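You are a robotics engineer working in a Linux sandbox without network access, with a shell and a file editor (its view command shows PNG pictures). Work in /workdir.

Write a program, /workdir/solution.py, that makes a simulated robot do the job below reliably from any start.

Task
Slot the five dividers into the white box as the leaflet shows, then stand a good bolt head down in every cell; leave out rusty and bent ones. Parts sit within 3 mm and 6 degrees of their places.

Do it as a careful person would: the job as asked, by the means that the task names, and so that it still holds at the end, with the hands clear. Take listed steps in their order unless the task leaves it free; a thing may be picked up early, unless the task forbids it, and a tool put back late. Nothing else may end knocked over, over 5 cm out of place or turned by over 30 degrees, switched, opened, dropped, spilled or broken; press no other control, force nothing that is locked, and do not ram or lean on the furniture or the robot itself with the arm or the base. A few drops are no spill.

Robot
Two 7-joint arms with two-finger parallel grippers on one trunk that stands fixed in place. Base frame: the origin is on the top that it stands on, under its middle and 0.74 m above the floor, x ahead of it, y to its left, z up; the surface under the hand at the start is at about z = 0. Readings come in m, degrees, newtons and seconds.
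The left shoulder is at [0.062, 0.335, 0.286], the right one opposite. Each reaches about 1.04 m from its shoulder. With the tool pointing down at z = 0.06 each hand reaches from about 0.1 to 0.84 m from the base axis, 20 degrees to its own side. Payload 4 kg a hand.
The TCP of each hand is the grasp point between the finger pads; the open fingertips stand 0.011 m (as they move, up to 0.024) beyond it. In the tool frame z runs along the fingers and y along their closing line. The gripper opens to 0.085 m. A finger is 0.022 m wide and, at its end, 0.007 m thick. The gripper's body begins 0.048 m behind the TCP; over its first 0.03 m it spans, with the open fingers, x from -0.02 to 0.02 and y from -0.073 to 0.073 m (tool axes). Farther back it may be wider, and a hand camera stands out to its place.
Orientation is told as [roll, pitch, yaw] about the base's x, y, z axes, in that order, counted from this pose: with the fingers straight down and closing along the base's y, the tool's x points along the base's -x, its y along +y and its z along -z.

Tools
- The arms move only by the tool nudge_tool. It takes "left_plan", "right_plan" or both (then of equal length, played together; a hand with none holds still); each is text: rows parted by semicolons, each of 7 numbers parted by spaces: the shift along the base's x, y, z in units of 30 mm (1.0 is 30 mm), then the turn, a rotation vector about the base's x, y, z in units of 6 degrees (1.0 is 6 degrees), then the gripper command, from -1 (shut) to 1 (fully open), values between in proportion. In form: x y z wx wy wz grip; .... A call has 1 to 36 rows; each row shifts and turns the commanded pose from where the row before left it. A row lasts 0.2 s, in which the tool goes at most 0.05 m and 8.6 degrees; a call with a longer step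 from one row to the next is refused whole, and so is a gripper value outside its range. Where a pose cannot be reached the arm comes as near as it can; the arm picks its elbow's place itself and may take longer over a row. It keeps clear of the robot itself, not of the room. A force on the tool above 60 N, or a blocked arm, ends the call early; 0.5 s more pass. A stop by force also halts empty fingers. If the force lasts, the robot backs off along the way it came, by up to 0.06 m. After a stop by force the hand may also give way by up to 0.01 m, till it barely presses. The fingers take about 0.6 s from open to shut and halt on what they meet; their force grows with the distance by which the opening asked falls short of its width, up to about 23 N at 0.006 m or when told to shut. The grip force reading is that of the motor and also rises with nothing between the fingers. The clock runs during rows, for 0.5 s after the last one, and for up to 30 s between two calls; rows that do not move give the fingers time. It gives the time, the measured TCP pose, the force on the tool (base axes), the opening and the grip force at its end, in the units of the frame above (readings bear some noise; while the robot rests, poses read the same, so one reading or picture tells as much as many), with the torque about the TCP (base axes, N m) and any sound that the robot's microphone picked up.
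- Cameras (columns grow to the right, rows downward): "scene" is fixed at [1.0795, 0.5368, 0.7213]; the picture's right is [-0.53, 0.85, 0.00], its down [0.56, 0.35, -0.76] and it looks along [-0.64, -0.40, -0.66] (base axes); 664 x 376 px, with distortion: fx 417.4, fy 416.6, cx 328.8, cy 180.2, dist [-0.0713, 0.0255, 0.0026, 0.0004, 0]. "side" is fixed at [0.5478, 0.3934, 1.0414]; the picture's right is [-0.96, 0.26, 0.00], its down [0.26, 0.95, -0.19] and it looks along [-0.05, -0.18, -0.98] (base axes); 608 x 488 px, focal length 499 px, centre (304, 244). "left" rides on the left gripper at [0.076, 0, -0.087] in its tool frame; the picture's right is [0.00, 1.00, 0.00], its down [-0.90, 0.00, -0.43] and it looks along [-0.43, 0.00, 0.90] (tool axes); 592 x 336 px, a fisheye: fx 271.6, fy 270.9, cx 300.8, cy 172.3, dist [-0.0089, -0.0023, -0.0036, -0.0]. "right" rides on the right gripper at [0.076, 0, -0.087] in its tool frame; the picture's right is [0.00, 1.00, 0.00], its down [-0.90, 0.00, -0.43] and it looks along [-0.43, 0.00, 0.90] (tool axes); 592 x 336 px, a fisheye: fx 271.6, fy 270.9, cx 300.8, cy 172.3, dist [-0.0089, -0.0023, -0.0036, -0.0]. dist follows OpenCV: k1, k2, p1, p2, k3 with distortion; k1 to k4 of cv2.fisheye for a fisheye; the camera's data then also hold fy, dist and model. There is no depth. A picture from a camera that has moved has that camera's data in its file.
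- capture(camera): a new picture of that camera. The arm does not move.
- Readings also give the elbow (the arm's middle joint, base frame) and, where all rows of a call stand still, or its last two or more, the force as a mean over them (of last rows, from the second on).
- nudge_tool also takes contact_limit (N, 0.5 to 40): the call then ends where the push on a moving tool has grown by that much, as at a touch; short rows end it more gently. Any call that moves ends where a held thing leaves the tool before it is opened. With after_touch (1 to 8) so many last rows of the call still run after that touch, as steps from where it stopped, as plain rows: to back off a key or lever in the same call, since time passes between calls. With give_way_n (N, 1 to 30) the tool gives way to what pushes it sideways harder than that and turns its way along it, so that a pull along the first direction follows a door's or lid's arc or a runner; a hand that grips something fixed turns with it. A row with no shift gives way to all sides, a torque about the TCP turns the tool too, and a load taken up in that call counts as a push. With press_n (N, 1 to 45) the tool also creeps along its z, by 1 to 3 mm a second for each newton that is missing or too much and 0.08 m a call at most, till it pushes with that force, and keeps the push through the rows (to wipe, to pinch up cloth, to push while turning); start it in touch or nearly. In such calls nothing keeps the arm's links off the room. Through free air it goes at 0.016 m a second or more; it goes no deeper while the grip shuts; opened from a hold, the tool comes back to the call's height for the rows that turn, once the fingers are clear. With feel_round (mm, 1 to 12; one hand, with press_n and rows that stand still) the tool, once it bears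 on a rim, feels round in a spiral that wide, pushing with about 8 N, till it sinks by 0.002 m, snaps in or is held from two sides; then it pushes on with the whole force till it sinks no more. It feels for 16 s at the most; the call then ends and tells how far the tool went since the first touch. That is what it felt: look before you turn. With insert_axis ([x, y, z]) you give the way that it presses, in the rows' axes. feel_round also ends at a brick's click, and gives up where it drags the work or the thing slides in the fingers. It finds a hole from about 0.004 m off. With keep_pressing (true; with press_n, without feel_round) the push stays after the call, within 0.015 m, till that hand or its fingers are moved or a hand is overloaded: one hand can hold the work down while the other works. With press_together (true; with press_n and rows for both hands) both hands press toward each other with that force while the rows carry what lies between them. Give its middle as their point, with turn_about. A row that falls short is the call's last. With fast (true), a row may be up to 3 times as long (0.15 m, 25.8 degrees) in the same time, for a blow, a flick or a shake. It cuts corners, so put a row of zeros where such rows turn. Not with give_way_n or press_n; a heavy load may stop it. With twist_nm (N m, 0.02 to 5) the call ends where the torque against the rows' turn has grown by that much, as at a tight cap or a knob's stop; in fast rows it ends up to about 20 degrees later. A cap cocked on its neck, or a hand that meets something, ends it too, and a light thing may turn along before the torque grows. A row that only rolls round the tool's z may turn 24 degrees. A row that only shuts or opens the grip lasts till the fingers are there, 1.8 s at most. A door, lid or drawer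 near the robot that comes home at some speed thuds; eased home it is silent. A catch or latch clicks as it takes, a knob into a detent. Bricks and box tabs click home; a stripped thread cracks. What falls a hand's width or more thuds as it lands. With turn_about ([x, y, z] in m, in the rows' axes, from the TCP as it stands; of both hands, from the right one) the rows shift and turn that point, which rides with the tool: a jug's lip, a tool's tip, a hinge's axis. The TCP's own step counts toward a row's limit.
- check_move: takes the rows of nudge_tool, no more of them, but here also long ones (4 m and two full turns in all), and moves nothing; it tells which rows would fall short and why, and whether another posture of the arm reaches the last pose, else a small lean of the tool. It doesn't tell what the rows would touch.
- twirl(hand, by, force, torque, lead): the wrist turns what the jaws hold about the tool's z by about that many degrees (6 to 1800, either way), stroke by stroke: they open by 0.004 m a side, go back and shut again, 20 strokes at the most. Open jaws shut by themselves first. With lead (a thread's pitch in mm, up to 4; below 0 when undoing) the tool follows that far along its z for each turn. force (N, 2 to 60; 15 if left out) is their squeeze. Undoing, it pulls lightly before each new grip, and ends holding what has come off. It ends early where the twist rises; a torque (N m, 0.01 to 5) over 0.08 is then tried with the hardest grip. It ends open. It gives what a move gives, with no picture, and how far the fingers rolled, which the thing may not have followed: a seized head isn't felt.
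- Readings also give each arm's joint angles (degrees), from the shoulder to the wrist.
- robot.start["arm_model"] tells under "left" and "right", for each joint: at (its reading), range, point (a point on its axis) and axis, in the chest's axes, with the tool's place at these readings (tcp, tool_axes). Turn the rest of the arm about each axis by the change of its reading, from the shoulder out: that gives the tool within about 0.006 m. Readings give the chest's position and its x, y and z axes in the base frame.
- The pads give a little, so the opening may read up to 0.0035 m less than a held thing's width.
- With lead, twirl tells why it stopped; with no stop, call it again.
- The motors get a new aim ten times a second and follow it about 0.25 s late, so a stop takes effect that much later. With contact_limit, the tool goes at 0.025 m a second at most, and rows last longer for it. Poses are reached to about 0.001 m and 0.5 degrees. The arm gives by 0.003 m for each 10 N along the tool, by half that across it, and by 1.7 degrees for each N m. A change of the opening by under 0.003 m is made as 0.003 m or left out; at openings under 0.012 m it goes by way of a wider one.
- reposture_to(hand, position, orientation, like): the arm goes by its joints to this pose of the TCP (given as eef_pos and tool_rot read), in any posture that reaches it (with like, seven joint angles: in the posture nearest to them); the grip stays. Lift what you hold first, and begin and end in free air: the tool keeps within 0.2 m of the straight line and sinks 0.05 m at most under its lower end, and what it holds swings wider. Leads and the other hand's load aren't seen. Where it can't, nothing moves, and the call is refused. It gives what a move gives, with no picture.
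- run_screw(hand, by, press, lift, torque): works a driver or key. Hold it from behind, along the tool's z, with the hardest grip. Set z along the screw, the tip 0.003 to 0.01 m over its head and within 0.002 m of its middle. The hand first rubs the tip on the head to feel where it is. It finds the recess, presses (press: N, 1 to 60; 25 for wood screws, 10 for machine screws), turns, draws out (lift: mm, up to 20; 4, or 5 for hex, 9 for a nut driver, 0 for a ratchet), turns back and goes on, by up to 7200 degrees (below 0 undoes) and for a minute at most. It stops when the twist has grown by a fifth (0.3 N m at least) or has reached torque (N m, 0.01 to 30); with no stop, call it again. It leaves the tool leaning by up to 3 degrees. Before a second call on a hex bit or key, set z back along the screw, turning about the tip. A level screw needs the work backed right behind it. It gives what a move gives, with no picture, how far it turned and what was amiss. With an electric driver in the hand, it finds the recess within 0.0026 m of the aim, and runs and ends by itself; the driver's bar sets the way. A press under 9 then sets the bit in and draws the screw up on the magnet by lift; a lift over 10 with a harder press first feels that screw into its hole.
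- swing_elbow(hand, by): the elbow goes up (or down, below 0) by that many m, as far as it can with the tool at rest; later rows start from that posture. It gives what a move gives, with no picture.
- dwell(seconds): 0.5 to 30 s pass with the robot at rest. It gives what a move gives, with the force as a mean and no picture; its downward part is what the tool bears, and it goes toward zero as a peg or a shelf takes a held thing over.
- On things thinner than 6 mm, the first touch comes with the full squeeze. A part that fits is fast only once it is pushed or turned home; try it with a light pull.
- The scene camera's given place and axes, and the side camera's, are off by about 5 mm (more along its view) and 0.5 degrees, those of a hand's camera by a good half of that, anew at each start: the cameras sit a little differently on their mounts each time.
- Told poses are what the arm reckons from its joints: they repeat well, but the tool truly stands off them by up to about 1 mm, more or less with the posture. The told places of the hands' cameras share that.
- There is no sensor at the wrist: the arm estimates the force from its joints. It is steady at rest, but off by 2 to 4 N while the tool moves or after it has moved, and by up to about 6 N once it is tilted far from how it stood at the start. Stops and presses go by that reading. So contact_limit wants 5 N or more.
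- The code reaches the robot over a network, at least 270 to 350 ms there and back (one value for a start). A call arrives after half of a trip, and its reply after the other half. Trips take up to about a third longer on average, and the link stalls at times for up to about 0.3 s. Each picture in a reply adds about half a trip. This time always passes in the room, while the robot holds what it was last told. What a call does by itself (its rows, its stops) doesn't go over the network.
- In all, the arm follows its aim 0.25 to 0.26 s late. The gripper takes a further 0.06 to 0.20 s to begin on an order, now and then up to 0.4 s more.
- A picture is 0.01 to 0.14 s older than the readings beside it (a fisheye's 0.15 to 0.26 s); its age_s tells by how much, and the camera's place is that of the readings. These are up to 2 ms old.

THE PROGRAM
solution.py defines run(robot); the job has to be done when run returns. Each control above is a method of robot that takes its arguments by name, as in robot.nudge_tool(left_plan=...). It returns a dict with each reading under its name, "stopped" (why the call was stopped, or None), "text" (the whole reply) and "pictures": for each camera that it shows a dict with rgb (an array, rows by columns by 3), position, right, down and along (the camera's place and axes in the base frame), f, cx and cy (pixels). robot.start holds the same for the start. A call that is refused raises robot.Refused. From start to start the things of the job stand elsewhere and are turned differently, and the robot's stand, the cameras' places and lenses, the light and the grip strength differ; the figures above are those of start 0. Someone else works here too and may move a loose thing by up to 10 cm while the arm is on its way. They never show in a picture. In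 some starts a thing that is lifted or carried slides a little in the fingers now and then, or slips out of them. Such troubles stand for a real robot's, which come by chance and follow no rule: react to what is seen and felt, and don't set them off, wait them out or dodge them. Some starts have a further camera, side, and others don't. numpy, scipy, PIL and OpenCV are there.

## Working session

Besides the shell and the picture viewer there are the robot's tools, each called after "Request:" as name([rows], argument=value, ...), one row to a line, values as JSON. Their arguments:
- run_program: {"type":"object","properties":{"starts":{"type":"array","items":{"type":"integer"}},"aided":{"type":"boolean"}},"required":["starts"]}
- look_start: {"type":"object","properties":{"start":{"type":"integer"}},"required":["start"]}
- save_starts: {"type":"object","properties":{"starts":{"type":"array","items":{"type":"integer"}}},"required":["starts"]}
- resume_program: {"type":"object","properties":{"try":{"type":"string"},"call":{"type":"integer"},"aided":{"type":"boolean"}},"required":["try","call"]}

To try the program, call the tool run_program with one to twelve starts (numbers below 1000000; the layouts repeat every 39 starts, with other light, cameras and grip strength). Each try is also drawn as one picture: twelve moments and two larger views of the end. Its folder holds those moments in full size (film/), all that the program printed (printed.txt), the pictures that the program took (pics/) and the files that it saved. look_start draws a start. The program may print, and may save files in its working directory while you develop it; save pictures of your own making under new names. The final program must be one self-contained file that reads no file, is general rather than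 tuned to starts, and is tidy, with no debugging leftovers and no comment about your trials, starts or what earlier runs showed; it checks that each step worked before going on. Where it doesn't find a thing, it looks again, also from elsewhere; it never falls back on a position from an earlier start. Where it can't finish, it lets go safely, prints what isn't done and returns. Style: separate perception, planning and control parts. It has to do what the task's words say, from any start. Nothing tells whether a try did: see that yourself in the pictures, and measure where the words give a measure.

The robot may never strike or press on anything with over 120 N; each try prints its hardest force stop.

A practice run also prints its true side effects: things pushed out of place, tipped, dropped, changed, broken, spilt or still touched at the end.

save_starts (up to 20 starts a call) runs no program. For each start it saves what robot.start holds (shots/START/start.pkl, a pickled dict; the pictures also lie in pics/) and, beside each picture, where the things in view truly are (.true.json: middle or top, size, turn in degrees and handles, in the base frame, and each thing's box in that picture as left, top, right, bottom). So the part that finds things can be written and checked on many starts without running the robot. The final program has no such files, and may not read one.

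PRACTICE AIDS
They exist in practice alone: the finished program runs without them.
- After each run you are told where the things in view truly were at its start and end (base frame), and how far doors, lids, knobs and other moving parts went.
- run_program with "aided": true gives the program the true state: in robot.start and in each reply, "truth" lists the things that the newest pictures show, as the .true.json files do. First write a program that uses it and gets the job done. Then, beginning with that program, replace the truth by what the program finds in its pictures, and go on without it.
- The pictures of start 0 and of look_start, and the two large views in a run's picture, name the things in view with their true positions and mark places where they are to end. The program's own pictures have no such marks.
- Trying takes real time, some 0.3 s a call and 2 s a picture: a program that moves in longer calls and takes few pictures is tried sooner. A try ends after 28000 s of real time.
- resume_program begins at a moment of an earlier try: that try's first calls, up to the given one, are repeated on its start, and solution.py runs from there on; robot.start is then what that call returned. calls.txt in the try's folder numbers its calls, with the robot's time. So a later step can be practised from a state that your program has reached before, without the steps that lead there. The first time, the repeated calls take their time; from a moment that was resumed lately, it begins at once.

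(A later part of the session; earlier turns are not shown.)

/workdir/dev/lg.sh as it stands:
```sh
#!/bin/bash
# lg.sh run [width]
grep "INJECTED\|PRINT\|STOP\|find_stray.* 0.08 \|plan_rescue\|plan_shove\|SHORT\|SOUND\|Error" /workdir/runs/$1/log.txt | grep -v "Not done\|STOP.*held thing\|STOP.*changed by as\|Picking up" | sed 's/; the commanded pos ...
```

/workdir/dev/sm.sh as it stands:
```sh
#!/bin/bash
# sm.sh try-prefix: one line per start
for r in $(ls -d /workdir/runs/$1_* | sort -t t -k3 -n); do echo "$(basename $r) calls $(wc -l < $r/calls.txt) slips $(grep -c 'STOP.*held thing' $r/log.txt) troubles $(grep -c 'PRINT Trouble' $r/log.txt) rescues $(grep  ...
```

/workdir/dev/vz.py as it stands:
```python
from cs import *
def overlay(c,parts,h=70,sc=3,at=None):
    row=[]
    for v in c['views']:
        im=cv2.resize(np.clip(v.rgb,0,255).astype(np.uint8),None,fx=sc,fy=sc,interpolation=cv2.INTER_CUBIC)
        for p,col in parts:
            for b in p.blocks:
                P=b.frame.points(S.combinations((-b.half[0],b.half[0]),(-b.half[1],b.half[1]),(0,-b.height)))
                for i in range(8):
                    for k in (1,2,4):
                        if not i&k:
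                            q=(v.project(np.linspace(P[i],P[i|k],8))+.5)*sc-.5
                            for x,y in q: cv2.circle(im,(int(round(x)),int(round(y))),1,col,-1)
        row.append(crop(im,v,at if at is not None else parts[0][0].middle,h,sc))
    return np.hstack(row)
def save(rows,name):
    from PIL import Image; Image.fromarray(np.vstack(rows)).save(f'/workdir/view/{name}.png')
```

Request:
run_program(starts=[51,52,53,54,55,56,57,58,59,60,61,62])

```text
start 51: the program ran to its end; ended at 1056 s after 488 calls; force stops 0; side effects: none; picture: runs/019_start51/film.png
truly, at the start (base frame, m): short divider middle [0.723, 0.22, 0.036], turned -172.0 degrees; short divider middle [0.728, 0.184, 0.036], turned -172.0 degrees; short divider middle [0.733, 0.149, 0.036], turned -172.0 degrees; long divider middle [0.738, 0.113, 0.036], turned -172.0 degrees; long divider middle [0.743, 0.077, 0.036], turned -172.0 degrees; bright long bolt middle [0.372, 0.22, 0.046], turned 169.0 degrees; bright long bolt middle [0.28, 0.22, 0.046], turned 162.0 degrees; bright long bolt middle [0.234, 0.22, 0.046], turned 170.0 degrees; bright long bolt middle [0.188, 0.22, 0.046], turned -168.0 degrees; bright long bolt middle [0.372, 0.17, 0.046], turned 167.0 degrees; bright long bolt middle [0.326, 0.17, 0.046], turned -170.0 degrees; bright long bolt middle [0.28, 0.17, 0.046], turned 169.0 degrees; bright long bolt middle [0.188, 0.17, 0.046], turned -179.0 degrees; bright long bolt middle [0.372, 0.12, 0.046], turned -161.0 degrees; bright long bolt middle [0.326, 0.12, 0.046], turned 155.0 degrees; bright long bolt middle [0.234, 0.12, 0.046], turned 161.0 degrees
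truly, at the end (base frame, m): short divider middle [0.558, 0.17, 0.038], turned 90.0 degrees; short divider middle [0.525, 0.17, 0.038], turned 90.0 degrees; short divider middle [0.492, 0.17, 0.038], turned 90.0 degrees; long divider middle [0.524, 0.186, 0.038], turned -180.0 degrees; long divider middle [0.525, 0.153, 0.038], turned -180.0 degrees; bright long bolt middle [0.574, 0.202, 0.048], turned -180.0 degrees; bright long bolt middle [0.476, 0.136, 0.048], turned 179.0 degrees; bright long bolt middle [0.51, 0.136, 0.048], turned -179.0 degrees; bright long bolt middle [0.541, 0.136, 0.048], turned 180.0 degrees; bright long bolt middle [0.574, 0.17, 0.048], turned 180.0 degrees; bright long bolt middle [0.508, 0.202, 0.048], turned -180.0 degrees; bright long bolt middle [0.508, 0.169, 0.048], turned 180.0 degrees; bright long bolt middle [0.475, 0.202, 0.048], turned 179.0 degrees; bright long bolt middle [0.541, 0.17, 0.048], turned 179.0 degrees; bright long bolt middle [0.574, 0.138, 0.048], turned -180.0 degrees; bright long bolt middle [0.476, 0.169, 0.048], turned -179.0 degrees

start 52: the program ran to its end; ended at 2008 s after 782 calls; force stops 0; side effects: none; picture: runs/019_start52/film.png
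truly, at the start (base frame, m): short divider middle [0.732, 0.24, 0.036], turned 175.0 degrees; short divider middle [0.729, 0.204, 0.036], turned 175.0 degrees; short divider middle [0.726, 0.168, 0.036], turned 175.0 degrees; long divider middle [0.723, 0.132, 0.036], turned 175.0 degrees; long divider middle [0.719, 0.096, 0.036], turned 175.0 degrees; bright long bolt middle [0.372, 0.22, 0.046], turned 169.0 degrees; bright long bolt middle [0.28, 0.22, 0.046], turned 162.0 degrees; bright long bolt middle [0.234, 0.22, 0.046], turned 170.0 degrees; bright long bolt middle [0.188, 0.22, 0.046], turned -168.0 degrees; bright long bolt middle [0.372, 0.17, 0.046], turned 167.0 degrees; bright long bolt middle [0.326, 0.17, 0.046], turned -170.0 degrees; bright long bolt middle [0.28, 0.17, 0.046], turned 169.0 degrees; bright long bolt middle [0.188, 0.17, 0.046], turned -179.0 degrees; bright long bolt middle [0.372, 0.12, 0.046], turned -161.0 degrees; bright long bolt middle [0.326, 0.12, 0.046], turned 155.0 degrees; bright long bolt middle [0.234, 0.12, 0.046], turned 161.0 degrees
truly, at the end (base frame, m): short divider middle [0.731, 0.191, 0.038], turned 175.0 degrees; short divider middle [0.73, 0.171, 0.041], turned 175.0 degrees; short divider middle [0.727, 0.138, 0.036], turned 175.0 degrees; long divider middle [0.526, 0.186, 0.038], turned 180.0 degrees; long divider middle [0.525, 0.153, 0.038], turned -180.0 degrees; bright long bolt middle [0.372, 0.22, 0.046], turned 169.0 degrees; bright long bolt middle [0.28, 0.22, 0.046], turned 162.0 degrees; bright long bolt middle [0.234, 0.22, 0.046], turned 170.0 degrees; bright long bolt middle [0.188, 0.22, 0.046], turned -168.0 degrees; bright long bolt middle [0.372, 0.17, 0.046], turned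 167.0 degrees; bright long bolt middle [0.326, 0.17, 0.046], turned -170.0 degrees; bright long bolt middle [0.28, 0.17, 0.046], turned 169.0 degrees; bright long bolt middle [0.188, 0.17, 0.046], turned -179.0 degrees; bright long bolt middle [0.372, 0.12, 0.046], turned -161.0 degrees; bright long bolt middle [0.326, 0.12, 0.046], turned 155.0 degrees; bright long bolt middle [0.234, 0.12, 0.046], turned 161.0 degrees

start 53: the program ran to its end; ended at 575 s after 301 calls; force stops 0; side effects: none; picture: runs/019_start53/film.png
truly, at the start (base frame, m): short divider middle [0.592, -0.169, 0.036], turned 89.0 degrees; short divider middle [0.556, -0.168, 0.036], turned 89.0 degrees; short divider middle [0.52, -0.167, 0.036], turned 89.0 degrees; long divider middle [0.484, -0.166, 0.036], turned 89.0 degrees; long divider middle [0.448, -0.165, 0.036], turned 89.0 degrees; bright long bolt middle [0.57, 0.178, 0.046], turned 79.0 degrees; bright long bolt middle [0.57, 0.27, 0.046], turned 72.0 degrees; bright long bolt middle [0.57, 0.316, 0.046], turned 80.0 degrees; bright long bolt middle [0.57, 0.362, 0.046], turned 102.0 degrees; bright long bolt middle [0.52, 0.178, 0.046], turned 77.0 degrees; bright long bolt middle [0.52, 0.224, 0.046], turned 100.0 degrees; bright long bolt middle [0.52, 0.27, 0.046], turned 79.0 degrees; bright long bolt middle [0.52, 0.362, 0.046], turned 91.0 degrees; bright long bolt middle [0.47, 0.178, 0.046], turned 109.0 degrees; bright long bolt middle [0.47, 0.224, 0.046], turned 65.0 degrees; bright long bolt middle [0.47, 0.316, 0.046], turned 71.0 degrees
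truly, at the end (base frame, m): short divider middle [0.521, -0.008, 0.038], turned 0.0 degrees; short divider middle [0.521, 0.025, 0.038], turned 0.0 degrees; short divider middle [0.521, 0.058, 0.038], turned 180.0 degrees; long divider middle [0.504, 0.025, 0.038], turned 90.0 degrees; long divider middle [0.537, 0.025, 0.038], turned 90.0 degrees; bright long bolt middle [0.487, 0.041, 0.048], turned 90.0 degrees; bright long bolt middle [0.519, 0.041, 0.048], turned 90.0 degrees; bright long bolt middle [0.519, 0.075, 0.048], turned 90.0 degrees; bright long bolt middle [0.553, 0.074, 0.048], turned 90.0 degrees; bright long bolt middle [0.488, 0.008, 0.048], turned 91.0 degrees; bright long bolt middle [0.52, 0.008, 0.048], turned 90.0 degrees; bright long bolt middle [0.553, -0.026, 0.048], turned 90.0 degrees; bright long bolt middle [0.553, 0.041, 0.048], turned 90.0 degrees; bright long bolt middle [0.488, -0.025, 0.048], turned 90.0 degrees; bright long bolt middle [0.521, -0.025, 0.048], turned 90.0 degrees; bright long bolt middle [0.488, 0.074, 0.048], turned 89.0 degrees

start 54: the program ran to its end; ended at 585 s after 303 calls; force stops 0; side effects: none; picture: runs/019_start54/film.png
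truly, at the start (base frame, m): short divider middle [0.727, 0.225, 0.036], turned 180.0 degrees; short divider middle [0.727, 0.189, 0.036], turned 180.0 degrees; short divider middle [0.727, 0.153, 0.036], turned 180.0 degrees; long divider middle [0.727, 0.117, 0.036], turned 180.0 degrees; long divider middle [0.727, 0.081, 0.036], turned 180.0 degrees; bright long bolt middle [0.372, 0.22, 0.046], turned 169.0 degrees; bright long bolt middle [0.28, 0.22, 0.046], turned 162.0 degrees; bright long bolt middle [0.234, 0.22, 0.046], turned 170.0 degrees; bright long bolt middle [0.188, 0.22, 0.046], turned -168.0 degrees; bright long bolt middle [0.372, 0.17, 0.046], turned 167.0 degrees; bright long bolt middle [0.326, 0.17, 0.046], turned -170.0 degrees; bright long bolt middle [0.28, 0.17, 0.046], turned 169.0 degrees; bright long bolt middle [0.188, 0.17, 0.046], turned -179.0 degrees; bright long bolt middle [0.372, 0.12, 0.046], turned -161.0 degrees; bright long bolt middle [0.326, 0.12, 0.046], turned 155.0 degrees; bright long bolt middle [0.234, 0.12, 0.046], turned 161.0 degrees
truly, at the end (base frame, m): short divider middle [0.558, 0.171, 0.038], turned 90.0 degrees; short divider middle [0.524, 0.171, 0.038], turned 90.0 degrees; short divider middle [0.492, 0.171, 0.038], turned 90.0 degrees; long divider middle [0.525, 0.187, 0.038], turned 180.0 degrees; long divider middle [0.525, 0.154, 0.038], turned 180.0 degrees; bright long bolt middle [0.573, 0.203, 0.048], turned 179.0 degrees; bright long bolt middle [0.574, 0.17, 0.048], turned 179.0 degrees; bright long bolt middle [0.475, 0.171, 0.048], turned 180.0 degrees; bright long bolt middle [0.508, 0.137, 0.048], turned 180.0 degrees; bright long bolt middle [0.507, 0.204, 0.048], turned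 -180.0 degrees; bright long bolt middle [0.541, 0.172, 0.048], turned 180.0 degrees; bright long bolt middle [0.475, 0.204, 0.048], turned 180.0 degrees; bright long bolt middle [0.475, 0.137, 0.048], turned 180.0 degrees; bright long bolt middle [0.508, 0.172, 0.048], turned 180.0 degrees; bright long bolt middle [0.541, 0.137, 0.048], turned 180.0 degrees; bright long bolt middle [0.574, 0.138, 0.048], turned 180.0 degrees

start 55: the program ran to its end; ended at 818 s after 402 calls; force stops 0; side effects: none; picture: runs/019_start55/film.png
truly, at the start (base frame, m): short divider middle [0.571, -0.186, 0.036], turned 99.0 degrees; short divider middle [0.535, -0.192, 0.036], turned 99.0 degrees; short divider middle [0.5, -0.197, 0.036], turned 99.0 degrees; long divider middle [0.464, -0.202, 0.036], turned 99.0 degrees; long divider middle [0.428, -0.208, 0.036], turned 99.0 degrees; bright long bolt middle [0.57, 0.178, 0.046], turned 79.0 degrees; bright long bolt middle [0.57, 0.27, 0.046], turned 72.0 degrees; bright long bolt middle [0.57, 0.316, 0.046], turned 80.0 degrees; bright long bolt middle [0.57, 0.362, 0.046], turned 102.0 degrees; bright long bolt middle [0.52, 0.178, 0.046], turned 77.0 degrees; bright long bolt middle [0.52, 0.224, 0.046], turned 100.0 degrees; bright long bolt middle [0.52, 0.27, 0.046], turned 79.0 degrees; bright long bolt middle [0.52, 0.362, 0.046], turned 91.0 degrees; bright long bolt middle [0.47, 0.178, 0.046], turned 109.0 degrees; bright long bolt middle [0.47, 0.224, 0.046], turned 65.0 degrees; bright long bolt middle [0.47, 0.316, 0.046], turned 71.0 degrees
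truly, at the end (base frame, m): short divider middle [0.52, -0.008, 0.038], turned -1.0 degrees; short divider middle [0.52, 0.025, 0.038], turned 0.0 degrees; short divider middle [0.52, 0.058, 0.038], turned 0.0 degrees; long divider middle [0.537, 0.025, 0.038], turned 90.0 degrees; long divider middle [0.503, 0.025, 0.038], turned 89.0 degrees; bright long bolt middle [0.521, -0.025, 0.048], turned 89.0 degrees; bright long bolt middle [0.519, 0.042, 0.048], turned 90.0 degrees; bright long bolt middle [0.52, 0.074, 0.048], turned 89.0 degrees; bright long bolt middle [0.552, 0.074, 0.048], turned 90.0 degrees; bright long bolt middle [0.486, 0.008, 0.048], turned 90.0 degrees; bright long bolt middle [0.52, 0.008, 0.048], turned 90.0 degrees; bright long bolt middle [0.552, -0.025, 0.048], turned 90.0 degrees; bright long bolt middle [0.553, 0.041, 0.048], turned 89.0 degrees; bright long bolt middle [0.486, -0.024, 0.048], turned -91.0 degrees; bright long bolt middle [0.488, 0.041, 0.048], turned 90.0 degrees; bright long bolt middle [0.487, 0.074, 0.048], turned 90.0 degrees

start 56: the program ran to its end; ended at 605 s after 337 calls; force stops 0; side effects: none; picture: runs/019_start56/film.png
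truly, at the start (base frame, m): short divider middle [0.734, 0.24, 0.036], turned -173.0 degrees; short divider middle [0.739, 0.205, 0.036], turned -173.0 degrees; short divider middle [0.743, 0.169, 0.036], turned -173.0 degrees; long divider middle [0.747, 0.133, 0.036], turned -173.0 degrees; long divider middle [0.751, 0.097, 0.036], turned -173.0 degrees; bright long bolt middle [0.372, 0.22, 0.046], turned 169.0 degrees; bright long bolt middle [0.28, 0.22, 0.046], turned 162.0 degrees; bright long bolt middle [0.234, 0.22, 0.046], turned 170.0 degrees; bright long bolt middle [0.188, 0.22, 0.046], turned -168.0 degrees; bright long bolt middle [0.372, 0.17, 0.046], turned 167.0 degrees; bright long bolt middle [0.326, 0.17, 0.046], turned -170.0 degrees; bright long bolt middle [0.28, 0.17, 0.046], turned 169.0 degrees; bright long bolt middle [0.188, 0.17, 0.046], turned -179.0 degrees; bright long bolt middle [0.372, 0.12, 0.046], turned -161.0 degrees; bright long bolt middle [0.326, 0.12, 0.046], turned 155.0 degrees; bright long bolt middle [0.234, 0.12, 0.046], turned 161.0 degrees
truly, at the end (base frame, m): short divider middle [0.558, 0.17, 0.038], turned 90.0 degrees; short divider middle [0.525, 0.171, 0.038], turned 90.0 degrees; short divider middle [0.493, 0.17, 0.038], turned 90.0 degrees; long divider middle [0.525, 0.187, 0.038], turned 180.0 degrees; long divider middle [0.525, 0.154, 0.038], turned 180.0 degrees; bright long bolt middle [0.574, 0.204, 0.048], turned -180.0 degrees; bright long bolt middle [0.575, 0.171, 0.048], turned 180.0 degrees; bright long bolt middle [0.476, 0.136, 0.048], turned -179.0 degrees; bright long bolt middle [0.509, 0.137, 0.048], turned 180.0 degrees; bright long bolt middle [0.509, 0.204, 0.048],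 turned -180.0 degrees; bright long bolt middle [0.542, 0.172, 0.048], turned 179.0 degrees; bright long bolt middle [0.476, 0.205, 0.048], turned 180.0 degrees; bright long bolt middle [0.476, 0.17, 0.048], turned -180.0 degrees; bright long bolt middle [0.509, 0.171, 0.048], turned 180.0 degrees; bright long bolt middle [0.542, 0.136, 0.048], turned -180.0 degrees; bright long bolt middle [0.575, 0.137, 0.048], turned 180.0 degrees

start 57: the program ran to its end; ended at 588 s after 325 calls; force stops 0; side effects: none; picture: runs/019_start57/film.png
truly, at the start (base frame, m): short divider middle [0.753, 0.238, 0.036], turned 176.0 degrees; short divider middle [0.751, 0.202, 0.036], turned 176.0 degrees; short divider middle [0.748, 0.166, 0.036], turned 176.0 degrees; long divider middle [0.746, 0.13, 0.036], turned 176.0 degrees; long divider middle [0.744, 0.094, 0.036], turned 176.0 degrees; bright long bolt middle [0.372, 0.22, 0.046], turned 169.0 degrees; bright long bolt middle [0.28, 0.22, 0.046], turned 162.0 degrees; bright long bolt middle [0.234, 0.22, 0.046], turned 170.0 degrees; bright long bolt middle [0.188, 0.22, 0.046], turned -168.0 degrees; bright long bolt middle [0.372, 0.17, 0.046], turned 167.0 degrees; bright long bolt middle [0.326, 0.17, 0.046], turned -170.0 degrees; bright long bolt middle [0.28, 0.17, 0.046], turned 169.0 degrees; bright long bolt middle [0.188, 0.17, 0.046], turned -179.0 degrees; bright long bolt middle [0.372, 0.12, 0.046], turned -161.0 degrees; bright long bolt middle [0.326, 0.12, 0.046], turned 155.0 degrees; bright long bolt middle [0.234, 0.12, 0.046], turned 161.0 degrees
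truly, at the end (base frame, m): short divider middle [0.558, 0.171, 0.038], turned 90.0 degrees; short divider middle [0.525, 0.17, 0.038], turned 90.0 degrees; short divider middle [0.492, 0.17, 0.038], turned 90.0 degrees; long divider middle [0.525, 0.187, 0.038], turned 180.0 degrees; long divider middle [0.525, 0.154, 0.038], turned -180.0 degrees; bright long bolt middle [0.575, 0.204, 0.048], turned 180.0 degrees; bright long bolt middle [0.574, 0.171, 0.048], turned 180.0 degrees; bright long bolt middle [0.475, 0.137, 0.048], turned -179.0 degrees; bright long bolt middle [0.508, 0.136, 0.048], turned 180.0 degrees; bright long bolt middle [0.508, 0.204, 0.048], turned 179.0 degrees; bright long bolt middle [0.541, 0.171, 0.048], turned -180.0 degrees; bright long bolt middle [0.474, 0.204, 0.048], turned -180.0 degrees; bright long bolt middle [0.475, 0.17, 0.048], turned -180.0 degrees; bright long bolt middle [0.508, 0.171, 0.048], turned 179.0 degrees; bright long bolt middle [0.54, 0.138, 0.048], turned 179.0 degrees; bright long bolt middle [0.574, 0.138, 0.048], turned -180.0 degrees

start 58: the program ran to its end; ended at 634 s after 356 calls; force stops 0; side effects: none; picture: runs/019_start58/film.png
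truly, at the start (base frame, m): short divider middle [0.546, -0.151, 0.036], turned 91.0 degrees; short divider middle [0.51, -0.152, 0.036], turned 91.0 degrees; short divider middle [0.474, -0.153, 0.036], turned 91.0 degrees; long divider middle [0.438, -0.154, 0.036], turned 91.0 degrees; long divider middle [0.402, -0.155, 0.036], turned 91.0 degrees; bright long bolt middle [0.52, 0.228, 0.046], turned 79.0 degrees; bright long bolt middle [0.52, 0.32, 0.046], turned 72.0 degrees; bright long bolt middle [0.52, 0.366, 0.046], turned 80.0 degrees; bright long bolt middle [0.52, 0.412, 0.046], turned 102.0 degrees; bright long bolt middle [0.47, 0.228, 0.046], turned 77.0 degrees; bright long bolt middle [0.47, 0.274, 0.046], turned 100.0 degrees; bright long bolt middle [0.47, 0.32, 0.046], turned 79.0 degrees; bright long bolt middle [0.47, 0.412, 0.046], turned 91.0 degrees; bright long bolt middle [0.42, 0.228, 0.046], turned 109.0 degrees; bright long bolt middle [0.42, 0.274, 0.046], turned 65.0 degrees; bright long bolt middle [0.42, 0.366, 0.046], turned 71.0 degrees
truly, at the end (base frame, m): short divider middle [0.471, 0.109, 0.038], turned -180.0 degrees; short divider middle [0.471, 0.043, 0.038], turned -180.0 degrees; short divider middle [0.471, 0.076, 0.038], turned -180.0 degrees; long divider middle [0.454, 0.075, 0.038], turned 90.0 degrees; long divider middle [0.487, 0.075, 0.038], turned 90.0 degrees; bright long bolt middle [0.471, 0.059, 0.048], turned 90.0 degrees; bright long bolt middle [0.503, 0.059, 0.048], turned 90.0 degrees; bright long bolt middle [0.503, 0.091, 0.048], turned 91.0 degrees; bright long bolt middle [0.503, 0.125, 0.048], turned 90.0 degrees; bright long bolt middle [0.437, 0.059, 0.048], turned 90.0 degrees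; bright long bolt middle [0.437, 0.093, 0.048], turned 90.0 degrees; bright long bolt middle [0.503, 0.026, 0.048], turned 90.0 degrees; bright long bolt middle [0.47, 0.125, 0.048], turned 90.0 degrees; bright long bolt middle [0.438, 0.026, 0.048], turned 89.0 degrees; bright long bolt middle [0.471, 0.026, 0.048], turned 89.0 degrees; bright long bolt middle [0.47, 0.092, 0.048], turned 90.0 degrees

start 59: the program ran to its end; ended at 534 s after 292 calls; force stops 0; side effects: none; picture: runs/019_start59/film.png
truly, at the start (base frame, m): short divider middle [0.738, 0.245, 0.036], turned -175.0 degrees; short divider middle [0.741, 0.209, 0.036], turned -175.0 degrees; short divider middle [0.744, 0.173, 0.036], turned -175.0 degrees; long divider middle [0.747, 0.137, 0.036], turned -175.0 degrees; long divider middle [0.75, 0.101, 0.036], turned -175.0 degrees; bright long bolt middle [0.372, 0.22, 0.046], turned 169.0 degrees; bright long bolt middle [0.28, 0.22, 0.046], turned 162.0 degrees; bright long bolt middle [0.234, 0.22, 0.046], turned 170.0 degrees; bright long bolt middle [0.188, 0.22, 0.046], turned -168.0 degrees; bright long bolt middle [0.372, 0.17, 0.046], turned 167.0 degrees; bright long bolt middle [0.326, 0.17, 0.046], turned -170.0 degrees; bright long bolt middle [0.28, 0.17, 0.046], turned 169.0 degrees; bright long bolt middle [0.188, 0.17, 0.046], turned -179.0 degrees; bright long bolt middle [0.372, 0.12, 0.046], turned -161.0 degrees; bright long bolt middle [0.326, 0.12, 0.046], turned 155.0 degrees; bright long bolt middle [0.234, 0.12, 0.046], turned 161.0 degrees
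truly, at the end (base frame, m): short divider middle [0.558, 0.171, 0.038], turned 90.0 degrees; short divider middle [0.525, 0.171, 0.038], turned 90.0 degrees; short divider middle [0.491, 0.171, 0.038], turned 90.0 degrees; long divider middle [0.525, 0.187, 0.038], turned 180.0 degrees; long divider middle [0.525, 0.154, 0.038], turned -180.0 degrees; bright long bolt middle [0.574, 0.204, 0.048], turned 179.0 degrees; bright long bolt middle [0.574, 0.171, 0.048], turned -180.0 degrees; bright long bolt middle [0.476, 0.17, 0.048], turned -180.0 degrees; bright long bolt middle [0.509, 0.137, 0.048], turned -180.0 degrees; bright long bolt middle [0.509, 0.203, 0.048], turned 180.0 degrees; bright long bolt middle [0.541, 0.172, 0.048], turned 179.0 degrees; bright long bolt middle [0.476, 0.204, 0.048], turned 180.0 degrees; bright long bolt middle [0.476, 0.138, 0.048], turned 180.0 degrees; bright long bolt middle [0.508, 0.171, 0.048], turned -180.0 degrees; bright long bolt middle [0.542, 0.138, 0.048], turned 179.0 degrees; bright long bolt middle [0.574, 0.139, 0.048], turned 179.0 degrees

start 60: the program ran to its end; ended at 670 s after 365 calls; force stops 0; side effects: none; picture: runs/019_start60/film.png
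truly, at the start (base frame, m): short divider middle [0.517, -0.144, 0.036], turned 82.0 degrees; short divider middle [0.482, -0.139, 0.036], turned 82.0 degrees; short divider middle [0.446, -0.134, 0.036], turned 82.0 degrees; long divider middle [0.41, -0.128, 0.036], turned 82.0 degrees; long divider middle [0.375, -0.123, 0.036], turned 82.0 degrees; bright long bolt middle [0.52, 0.228, 0.046], turned 79.0 degrees; bright long bolt middle [0.52, 0.32, 0.046], turned 72.0 degrees; bright long bolt middle [0.52, 0.366, 0.046], turned 80.0 degrees; bright long bolt middle [0.52, 0.412, 0.046], turned 102.0 degrees; bright long bolt middle [0.47, 0.228, 0.046], turned 77.0 degrees; bright long bolt middle [0.47, 0.274, 0.046], turned 100.0 degrees; bright long bolt middle [0.47, 0.32, 0.046], turned 79.0 degrees; bright long bolt middle [0.47, 0.412, 0.046], turned 91.0 degrees; bright long bolt middle [0.42, 0.228, 0.046], turned 109.0 degrees; bright long bolt middle [0.42, 0.274, 0.046], turned 65.0 degrees; bright long bolt middle [0.42, 0.366, 0.046], turned 71.0 degrees
truly, at the end (base frame, m): short divider middle [0.47, 0.075, 0.038], turned 179.0 degrees; short divider middle [0.471, 0.042, 0.038], turned 179.0 degrees; short divider middle [0.47, 0.108, 0.038], turned 180.0 degrees; long divider middle [0.454, 0.075, 0.038], turned 90.0 degrees; long divider middle [0.487, 0.075, 0.038], turned 90.0 degrees; bright long bolt middle [0.469, 0.058, 0.048], turned 90.0 degrees; bright long bolt middle [0.503, 0.058, 0.048], turned 90.0 degrees; bright long bolt middle [0.502, 0.091, 0.048], turned 91.0 degrees; bright long bolt middle [0.503, 0.124, 0.048], turned 90.0 degrees; bright long bolt middle [0.436, 0.059, 0.048], turned 90.0 degrees; bright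 long bolt middle [0.437, 0.091, 0.048], turned 89.0 degrees; bright long bolt middle [0.503, 0.025, 0.048], turned 90.0 degrees; bright long bolt middle [0.469, 0.124, 0.048], turned 90.0 degrees; bright long bolt middle [0.437, 0.026, 0.048], turned 89.0 degrees; bright long bolt middle [0.47, 0.025, 0.048], turned 90.0 degrees; bright long bolt middle [0.47, 0.092, 0.048], turned 89.0 degrees

start 61: the program ran to its end; ended at 612 s after 334 calls; force stops 0; side effects: none; picture: runs/019_start61/film.png
truly, at the start (base frame, m): short divider middle [0.535, -0.12, 0.036], turned 104.0 degrees; short divider middle [0.5, -0.128, 0.036], turned 104.0 degrees; short divider middle [0.465, -0.137, 0.036], turned 104.0 degrees; long divider middle [0.43, -0.145, 0.036], turned 104.0 degrees; long divider middle [0.395, -0.154, 0.036], turned 104.0 degrees; bright long bolt middle [0.52, 0.228, 0.046], turned 79.0 degrees; bright long bolt middle [0.52, 0.32, 0.046], turned 72.0 degrees; bright long bolt middle [0.52, 0.366, 0.046], turned 80.0 degrees; bright long bolt middle [0.52, 0.412, 0.046], turned 102.0 degrees; bright long bolt middle [0.47, 0.228, 0.046], turned 77.0 degrees; bright long bolt middle [0.47, 0.274, 0.046], turned 100.0 degrees; bright long bolt middle [0.47, 0.32, 0.046], turned 79.0 degrees; bright long bolt middle [0.47, 0.412, 0.046], turned 91.0 degrees; bright long bolt middle [0.42, 0.228, 0.046], turned 109.0 degrees; bright long bolt middle [0.42, 0.274, 0.046], turned 65.0 degrees; bright long bolt middle [0.42, 0.366, 0.046], turned 71.0 degrees
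truly, at the end (base frame, m): short divider middle [0.469, 0.108, 0.038], turned 180.0 degrees; short divider middle [0.469, 0.042, 0.038], turned 180.0 degrees; short divider middle [0.469, 0.075, 0.038], turned 180.0 degrees; long divider middle [0.453, 0.075, 0.038], turned 90.0 degrees; long divider middle [0.486, 0.075, 0.038], turned 90.0 degrees; bright long bolt middle [0.469, 0.059, 0.048], turned 89.0 degrees; bright long bolt middle [0.502, 0.058, 0.048], turned 90.0 degrees; bright long bolt middle [0.503, 0.092, 0.048], turned 90.0 degrees; bright long bolt middle [0.501, 0.124, 0.048], turned 90.0 degrees; bright long bolt middle [0.437, 0.059, 0.048], turned 89.0 degrees; bright long bolt middle [0.437, 0.092, 0.048], turned 89.0 degrees; bright long bolt middle [0.502, 0.026, 0.048], turned 90.0 degrees; bright long bolt middle [0.469, 0.124, 0.048], turned 89.0 degrees; bright long bolt middle [0.437, 0.025, 0.048], turned 89.0 degrees; bright long bolt middle [0.469, 0.025, 0.048], turned 89.0 degrees; bright long bolt middle [0.469, 0.091, 0.048], turned 89.0 degrees

start 62: the program ran to its end; ended at 612 s after 326 calls; force stops 0; side effects: none; picture: runs/019_start62/film.png
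truly, at the start (base frame, m): short divider middle [0.719, 0.251, 0.036], turned -174.0 degrees; short divider middle [0.723, 0.216, 0.036], turned -174.0 degrees; short divider middle [0.727, 0.18, 0.036], turned -174.0 degrees; long divider middle [0.731, 0.144, 0.036], turned -174.0 degrees; long divider middle [0.735, 0.108, 0.036], turned -174.0 degrees; bright long bolt middle [0.372, 0.22, 0.046], turned 169.0 degrees; bright long bolt middle [0.28, 0.22, 0.046], turned 162.0 degrees; bright long bolt middle [0.234, 0.22, 0.046], turned 170.0 degrees; bright long bolt middle [0.188, 0.22, 0.046], turned -168.0 degrees; bright long bolt middle [0.372, 0.17, 0.046], turned 167.0 degrees; bright long bolt middle [0.326, 0.17, 0.046], turned -170.0 degrees; bright long bolt middle [0.28, 0.17, 0.046], turned 169.0 degrees; bright long bolt middle [0.188, 0.17, 0.046], turned -179.0 degrees; bright long bolt middle [0.372, 0.12, 0.046], turned -161.0 degrees; bright long bolt middle [0.326, 0.12, 0.046], turned 155.0 degrees; bright long bolt middle [0.234, 0.12, 0.046], turned 161.0 degrees
truly, at the end (base frame, m): short divider middle [0.559, 0.17, 0.038], turned 89.0 degrees; short divider middle [0.525, 0.171, 0.038], turned 90.0 degrees; short divider middle [0.492, 0.171, 0.038], turned 90.0 degrees; long divider middle [0.526, 0.187, 0.038], turned 180.0 degrees; long divider middle [0.525, 0.154, 0.038], turned 180.0 degrees; bright long bolt middle [0.575, 0.205, 0.048], turned 180.0 degrees; bright long bolt middle [0.575, 0.169, 0.048], turned 179.0 degrees; bright long bolt middle [0.476, 0.136, 0.048], turned -180.0 degrees; bright long bolt middle [0.509, 0.137, 0.048], turned 179.0 degrees; bright long bolt middle [0.509, 0.204, 0.048],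 turned -180.0 degrees; bright long bolt middle [0.575, 0.137, 0.048], turned 180.0 degrees; bright long bolt middle [0.476, 0.203, 0.048], turned 180.0 degrees; bright long bolt middle [0.476, 0.169, 0.048], turned 180.0 degrees; bright long bolt middle [0.51, 0.171, 0.048], turned 179.0 degrees; bright long bolt middle [0.541, 0.138, 0.048], turned 180.0 degrees; bright long bolt middle [0.542, 0.17, 0.048], turned 179.0 degrees
```

```bash
cd /workdir; dev/sm.sh 019; dev/lg.sh 019_start52 170 | grep -v SHORT | head -90
```

```text
019_start51 calls 488 slips 3 troubles 4 rescues 4 shoves 0 done
019_start52 calls 782 slips 0 troubles 12 rescues 8 shoves 0 NOT DONE
019_start53 calls 301 slips 0 troubles 0 rescues 0 shoves 0 done
019_start54 calls 303 slips 0 troubles 0 rescues 0 shoves 0 done
019_start55 calls 402 slips 2 troubles 2 rescues 2 shoves 0 done
019_start56 calls 337 slips 1 troubles 1 rescues 0 shoves 0 done
019_start57 calls 325 slips 1 troubles 1 rescues 0 shoves 0 done
019_start58 calls 356 slips 3 troubles 3 rescues 0 shoves 0 done
019_start59 calls 292 slips 0 troubles 0 rescues 0 shoves 0 done
019_start60 calls 365 slips 1 troubles 1 rescues 0 shoves 0 done
019_start61 calls 334 slips 2 troubles 2 rescues 0 shoves 0 done
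019_start62 calls 326 slips 1 troubles 1 rescues 0 shoves 0 done
[73] Trouble: the box does not stay where it is
[132] find_stray short 0.08 merit 0.56 [728. 222. 38.] tilt 54 
[132] plan_rescue None
[139] Trouble: the fingers did not close on the part
[150] Looking again for the tray.
[200] find_stray short 0.08 merit 0.48 [729. 221. 38.] tilt 51 
[200] plan_rescue None
[207] Trouble: the fingers did not close on the part
[262] find_stray short 0.08 merit 0.5 [729. 216. 37.] tilt 53 
[262] plan_rescue None
[270] Trouble: the fingers did not close on the part
[282] Looking again for the tray.
[332] find_stray short 0.08 merit 0.47 [729. 213. 38.] tilt 53 
[332] plan_rescue None
[340] Trouble: the fingers did not close on the part
[393] find_stray short 0.08 merit 0.57 [729. 210. 38.] tilt 55 
[393] plan_rescue None
[400] Trouble: the fingers did not close on the part
[412] Looking again for the tray.
[463] find_stray short 0.08 merit 0.54 [729. 207. 38.] tilt 55 
[463] plan_rescue None
[470] Trouble: the fingers did not close on the part
[514] find_stray short 0.2 merit 0.08 [141. 270. 36.] tilt 124 
[522] find_stray short 0.08 merit 0.49 [729. 205. 38.] tilt 52 
[522] plan_rescue None
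[530] Trouble: the fingers did not close on the part
[584] find_stray short 0.08 merit 0.56 [729. 202. 38.] tilt 53 
[584] plan_rescue None
[591] Trouble: the fingers did not close on the part
[644] find_stray short 0.08 merit 0.56 [729. 199. 37.] tilt 55 
[652] Trouble: the fingers did not close on the part
[663] Looking again for the tray.
[712] find_stray short 0.08 merit 0.48 [730. 196. 38.] tilt 53 
[719] Trouble: the fingers did not close on the part
[774] find_stray short 0.08 merit 0.58 [731. 194. 37.] tilt 55 
[780] Trouble: the fingers did not close on the part
[780] Giving up: the fingers did not close on the part
```

View /workdir/runs/019_start52/film.png

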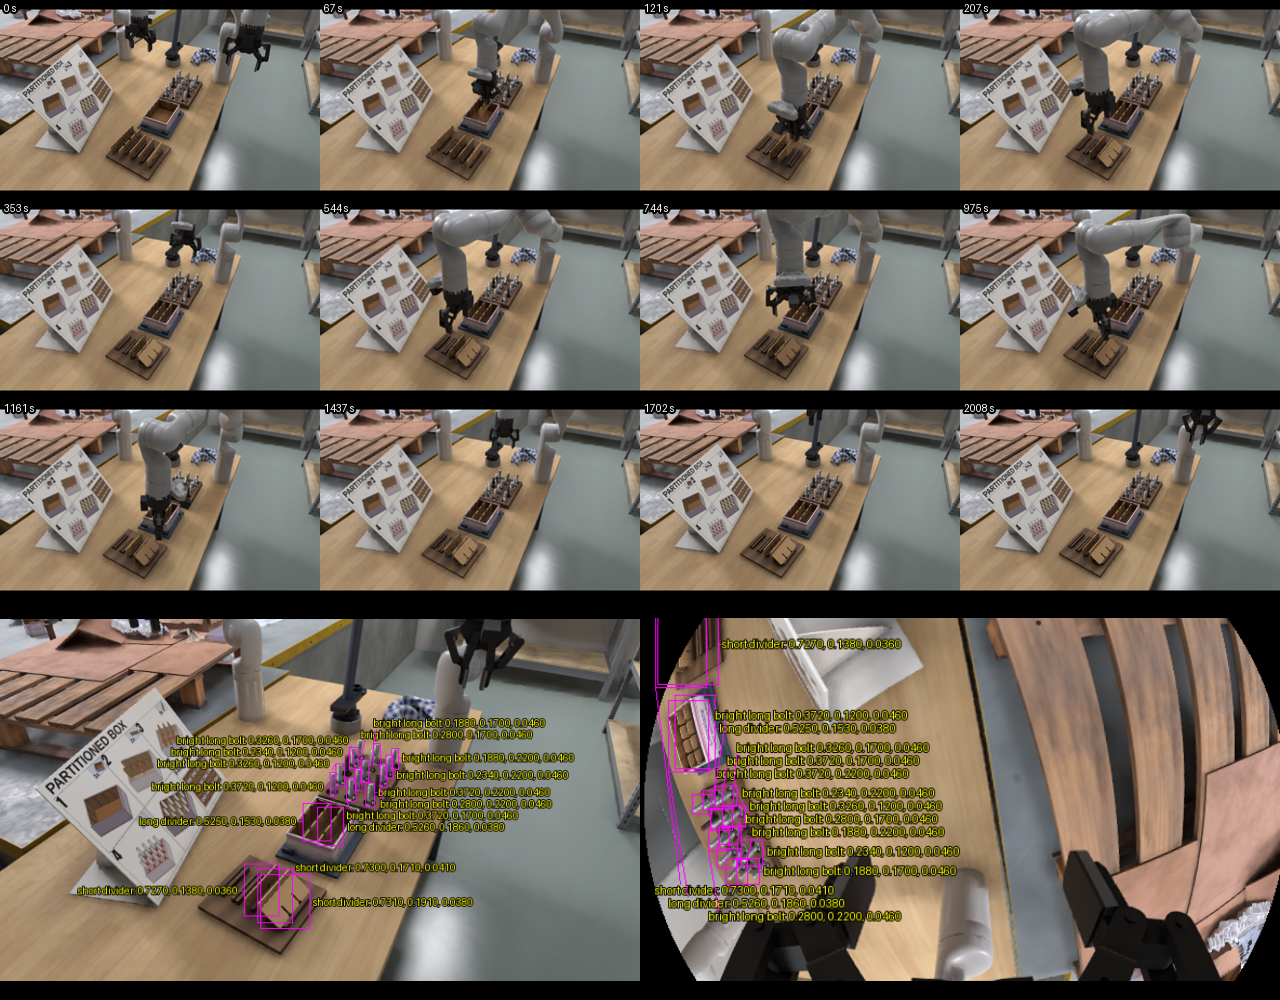

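```bash
cd /workdir; awk -F'[][]' '$2>=44 && $2<=142' runs/019_start52/log.txt | cut -c1-200
```

```text
[44]   feel [ 0.07 -0.22 -1.36 -0.1  -0.1   0.36] [0.0, 2.2, 1.7] 0.0028
[48]   accept box True [0.5247, 0.1696, -0.0078] [0.94 1.  ] [72 42]
[48]   find_seated_divider [ 0.    0.   -1.34  0.   -1.27 -0.  ]
[48]   plan_transfer ====== left [0.558, 0.169, 0.062] pitch 0 [0.732, 0.238, 0.06]
[50]   find_racked_divider [ 0.   -1.04  0.    0.    0.    0.04]
[53]   feel [ 0.09  0.12  0.3  -0.2   0.2   0.03] [1.3, -0.1, -0.1] 0.0248
[54]   pinch left 0.0028 [1.1, -0.1, 0.3] [-0.01  0.12 -0.1  -0.2   0.2   0.03]
[57]   accept box False [0.5246, 0.1695, -0.007] [1.   0.52] [82 52]
[61]   accept box True [0.5248, 0.1696, -0.0074] [0.76 0.61] [195 168]
[63]   accept box False [0.5248, 0.1693, -0.0079] [0.99 0.6 ] [83 52]
[67]   accept box True [0.5247, 0.1694, -0.0073] [0.83 0.73] [196 169]
[69]   accept box False [0.5249, 0.1694, -0.0076] [1.   0.53] [82 53]
[73]   accept box True [0.5248, 0.1694, -0.0064] [0.88 0.8 ] [196 169]
[73] PRINT Trouble: the box does not stay where it is
[75] STOP stopped in row 11 (left hand): the force on the tool changed by as muc [0.7309, 0.2407, 0.082] [-0.3, 1.1, 1.2] 0.0028 t 162.8
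[75]   feel [  1.09  -1.28 -14.     0.     0.     0.03] [-0.3, 1.1, 1.2] 0.0028
[81]   accept box True [0.5245, 0.169, -0.0051] [0.91 0.61] [66 44]
[81]   find_seated_divider None
[83]   accept box True [0.5244, 0.1687, -0.0032] [0.65 0.63] [68 46]
[83]   find_seated_divider None
[87]   accept rack True [0.7251, 0.1668, 3.0503] [0.81 0.62] [100 120]
[87]   find_racked_dividers ['short', 'short']
[87]   survey rack left 2
[91]   accept tray True [0.2797, 0.1696, -0.0037] [0.32 0.49 0.67] [152 100 360]
[95]   accept box True [0.525, 0.1695, -0.009] [0.73 0.87] [224 199]
[99]   accept rack True [0.7251, 0.1672, 3.0526] [0.81 0.47] [100 120]
[124]   find_stray short 0.2 merit 0.45 [729. 222.  38.] tilt 51 
[124]   find_stray short 0.2 merit 0.29 [729. 222.  40.] tilt 50 
[124]   find_stray short 0.2 merit 0.06 [505. 220.  86.] tilt 161 
[132]   find_stray short 0.08 merit 0.56 [728. 222.  38.] tilt 54 
[132]   plan_rescue None
[132]   plan_transfer ====== left [0.558, 0.169, 0.062] pitch 0 [0.729, 0.199, 0.06]
[134]   find_racked_divider [ 0.   -0.82  0.    0.    0.   -0.31]
[137]   feel [ 0.03 -0.33 -0.6   0.3  -0.2   0.24] [0.9, 0.4, 2.7] 0.0256
[139] PRINT Trouble: the fingers did not close on the part
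```

```bash
cd /workdir; ls runs/019_start52/pics | sed -n 1,60p | tr '\n' ' '; sed -n 52,80p runs/019_start52/calls.txt | cut -c1-140; cat dev/montage.py | head -30
```

```text
000_left.json 000_left.png 000_right.json 000_right.png 000_scene.json 000_scene.png 000_side.json 000_side.png 010_left.json 010_left.png 012_left.json 012_left.png 015_left.json 015_left.png 017_left.json 017_left.png 020_left.json 020_left.png 022_left.json 022_left.png 025_left.json 025_left.png 032_left.json 032_left.png 043_left.json 043_left.png 045_left.json 045_left.png 054_left.json 054_left.png 062_left.json 062_left.png 064_left.json 064_left.png 073_left.json 073_left.png 075_left.json 075_left.png 078_left.json 078_left.png 080_left.json 080_left.png 082_left.json 082_left.png 085_left.json 085_left.png 088_left.json 088_left.png 090_left.json 090_left.png 092_left.json 092_left.png 102_left.json 102_left.png 104_left.json 104_left.png 107_left.json 107_left.png 109_left.json 109_left.png 52 115.9 s nudge_tool
53 117.7 s nudge_tool
54 119.4 s nudge_tool
55 121.2 s nudge_tool
56 124.9 s nudge_tool
57 125.2 s capture
58 127.0 s nudge_tool
59 127.4 s capture
60 131.4 s nudge_tool
61 131.8 s capture
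62 135.8 s nudge_tool
63 136.2 s capture
64 138.0 s nudge_tool
65 138.4 s capture
66 142.4 s nudge_tool
67 142.8 s capture
68 146.8 s nudge_tool
69 147.2 s capture
70 149.1 s nudge_tool
71 149.4 s capture
72 153.5 s nudge_tool
73 153.8 s capture
74 158.0 s nudge_tool
75 162.8 s nudge_tool
76 164.4 s nudge_tool
77 166.2 s nudge_tool
78 171.1 s nudge_tool
79 173.7 s nudge_tool
80 176.6 s nudge_tool
import pickle, numpy as np, cv2, sys
def load(s): return pickle.load(open(f'/workdir/shots/{s}/start.pkl','rb'))
cam=sys.argv[1]; starts=list(map(int,sys.argv[3:]))
ims=[]
for s in starts:
    d=load(s)
    if cam not in d['pictures']: continue
    im=d['pictures'][cam]['rgb'][:,:,::-1].copy()
    cv2.putText(im,str(s),(5,25),0,0.9,(0,255,0),2)
    ims.append(im)
H=max(i.shape[0] for i in ims);W=max(i.shape[1] for i in ims)
ims=[cv2.copyMakeBorder(i,0,H-i.shape[0],0,W-i.shape[1],0) for i in ims]
while len(ims)%3: ims.append(ims[0]*0)
cv2.imwrite(sys.argv[2],np.vstack([np.hstack(ims[i:i+3]) for i in range(0,len(ims),3)]))
```

```bash
cd /workdir; cat dev/logs.py dev/t45.py; cat dev/ed.py; cat dev/mkset.py | head -60
```

```text
import pickle,numpy as np,cv2,glob
import sol as S
from cam import save
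def load(run):
    return pickle.load(open(glob.glob(f'/workdir/runs/{run}/log.pkl')[0],'rb'))
def shots(log):
    """list of (call index, camera, picture, pose6, width)"""
    out=[];last={'left':log[0][2],'right':log[0][2]}
    for i,(n,k,r) in enumerate(log):
        if n=='capture':
            c=k['camera']
            if c in last:
                q=last[c]; out.append((i,c,r['pictures'][c],np.r_[q[c+'_eef_pos'],np.radians(q[c+'_tool_rot'])],q[c+'_grip_width']))
            else: out.append((i,c,r['pictures'][c],None,None))
        elif 'left_eef_pos' in r: last={'left':r,'right':r}
    return out
def cal(m):
    return None if m is None else S.Calibration(tuple(m[:6]),tuple(m[6:]) if len(m)>6 else (1,1,1))
def view(sh,mount=None):
    i,c,p,pose,w=sh
    return S.View(p) if pose is None else S.View(p,cal(mount),S.tool_frame(pose),w)
def draw(v,shape=None,sc=2,clear=None,crop=None):
    im=v.rgb.copy(); cl=v.clear if clear is None else clear
    im[~cl]=im[~cl]*0.6+np.array([0,0,90])
    im=cv2.resize(im.clip(0,255).astype(np.uint8),None,fx=sc,fy=sc,interpolation=cv2.INTER_CUBIC)
    for e,u in shape or []:
        px,ac,sight,found=S.trace_edges(v,e,u,2.0,clear); p=v.project(e.points)
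        hit=found&(np.abs(((p-px)*ac).sum(1))<1)
        for q,s,h in zip(p,sight,hit):
            if s: cv2.circle(im,tuple(np.round(((q+.5)*sc-.5)*4).astype(int)),4,(0,255,0) if h else (255,0,0),-1,shift=2)
    if crop is not None:
        c=((v.project(np.array(crop[0]))+.5)*sc).astype(int); h=crop[1]*sc
        im=cv2.copyMakeBorder(im,h,h,h,h,0)[max(0,c[1]):c[1]+2*h,max(0,c[0]):c[0]+2*h]
    return im
def survey(run):
    sh=shots(load(run)); out=[]; 
    def cal(part):
        vs=[view(s) for s in part]; c=np.mean([v.hand[0][:2] for v in vs],0)
        b,q=S.find_roughly('box',vs[:2],c,(0.06,0.06),0.003)
        return S.calibrate_mount(vs,b).values
    x=cal(sh[1:5]); d={'box':x[:3],'high':view(sh[0],x[3:]),'rack':[view(s,x[3:]) for s in sh[5:7]]}
    if len(sh)>12: x=cal(sh[8:12])
    d['tray']=[view(s,x[3:]) for s in sh[-5:-3]]; d['bolt']=[view(s,x[3:]) for s in sh[-3:]]
    return d

def calls(run,tag):
    import re
    return [int(re.search(r'call (\d+)',l).group(1)) for l in open(f'/workdir/runs/{run}/log.txt') if l.startswith(tag)]
def mounts(run,L=None):
    """calibrated mounts per arm from the first four pictures of each"""
    sh=shots(L or load(run)); out={}
    for l in open(f'/workdir/runs/{run}/log.txt'):
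        if ' cal [' in l:
            c=l.split()[0]; x=np.array(l.split('[')[1].split(']')[0].split(),float)
            out[c]=S.calibrate_mount([view(s) for s in sh if s[1]==c][:4],x[:3]).values
    return out
def dots(im,v,pts,sc,col=(0,255,0)):
    for q in v.project(pts): cv2.circle(im,tuple(np.round(((q+.5)*sc-.5)*4).astype(int)),4,col,-1,shift=2)
def big(v,sc): return cv2.resize(v.rgb.clip(0,255).astype(np.uint8),None,fx=sc,fy=sc,interpolation=cv2.INTER_CUBIC)
from vz import *
import sys
rows=[]
for a in sys.argv[1:]:
    run,call=a.split('/'); run='011_start'+run if '_' not in run else run; call=int(call)
    c=opened(min(cases(run),key=lambda c:abs(c["call"]-call)+c["half"]))
    p,m=S.find_stray(c['views'],c['kind'],c['scene'],c['centre'],c['half'],0.001 if c['half']>0.1 else 0.0007); print(m,p.middle*1e3)
    rows.append(overlay(c,[(p,(255,0,0))],h=70,sc=2))
save(rows,'a')
def sub(f,a,b):
    f='/workdir/src/'+f; s=open(f).read(); assert s.count(a)==1,(f,a,s.count(a)); open(f,'w').write(s.replace(a,b))
def cut(f,a,b,new=''):
    f='/workdir/src/'+f; s=open(f).read(); i=s.index(a); j=s.index(b,i) if b else len(s); open(f,'w').write(s[:i]+new+s[j:])
p0,p1,p2,p3,p4,p5,p6='p0_head.py p1_view.py p2_fit.py p3a_parts.py p4a_plan.py p5_arm.py p6_job.py'.split()
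p3b='p3b_stray.py'
p4b='p4b_rescue.py'
"""collect find_stray calls (views, scene, truth) of runs into cases/<run>.pkl"""
from ev import *
import sys
os.makedirs('cases',exist_ok=True)
for run in sys.argv[1:]:
    L=load(run); sh={s[0]:s for s in shots(L)}; out=[]
    for n,i,a,o in pickle.load(open(f'/workdir/runs/{run}/ev.pkl','rb')):
        if n!='find_stray': continue
        views,kind,scene=a[0],a[1],a[2]
        seen={}
        for j in range(max(0,i-12),i+1):
            for t in L[j][2].get('truth',[]): seen[(t['name'],tuple(np.round(t['centre'],2)))]=t
        known=[unplain(p,sh).middle for p in scene[2]]
        loose=[t for t in seen.values() if (('bolt' in t['name'] and 'bright' in t['name']) if kind=='bolt' else kind in t['name']) and min(np.linalg.norm(np.array(known)-t['centre'],axis=1))>0.006]
        out.append(dict(run=run,call=i,shots=[(sh[v[1]],v[2]) for v in views],kind=kind,scene=scene,centre=a[3],half=a[4],truth=loose))
    pickle.dump(out,open(f'cases/{run}.pkl','wb'))
    for c in out: print(run,c['call'],c['kind'],c['half'],c['centre'].round(2).tolist(),[(t['centre'],t['yaw'],t['tilt']) for t in c['truth']])
```

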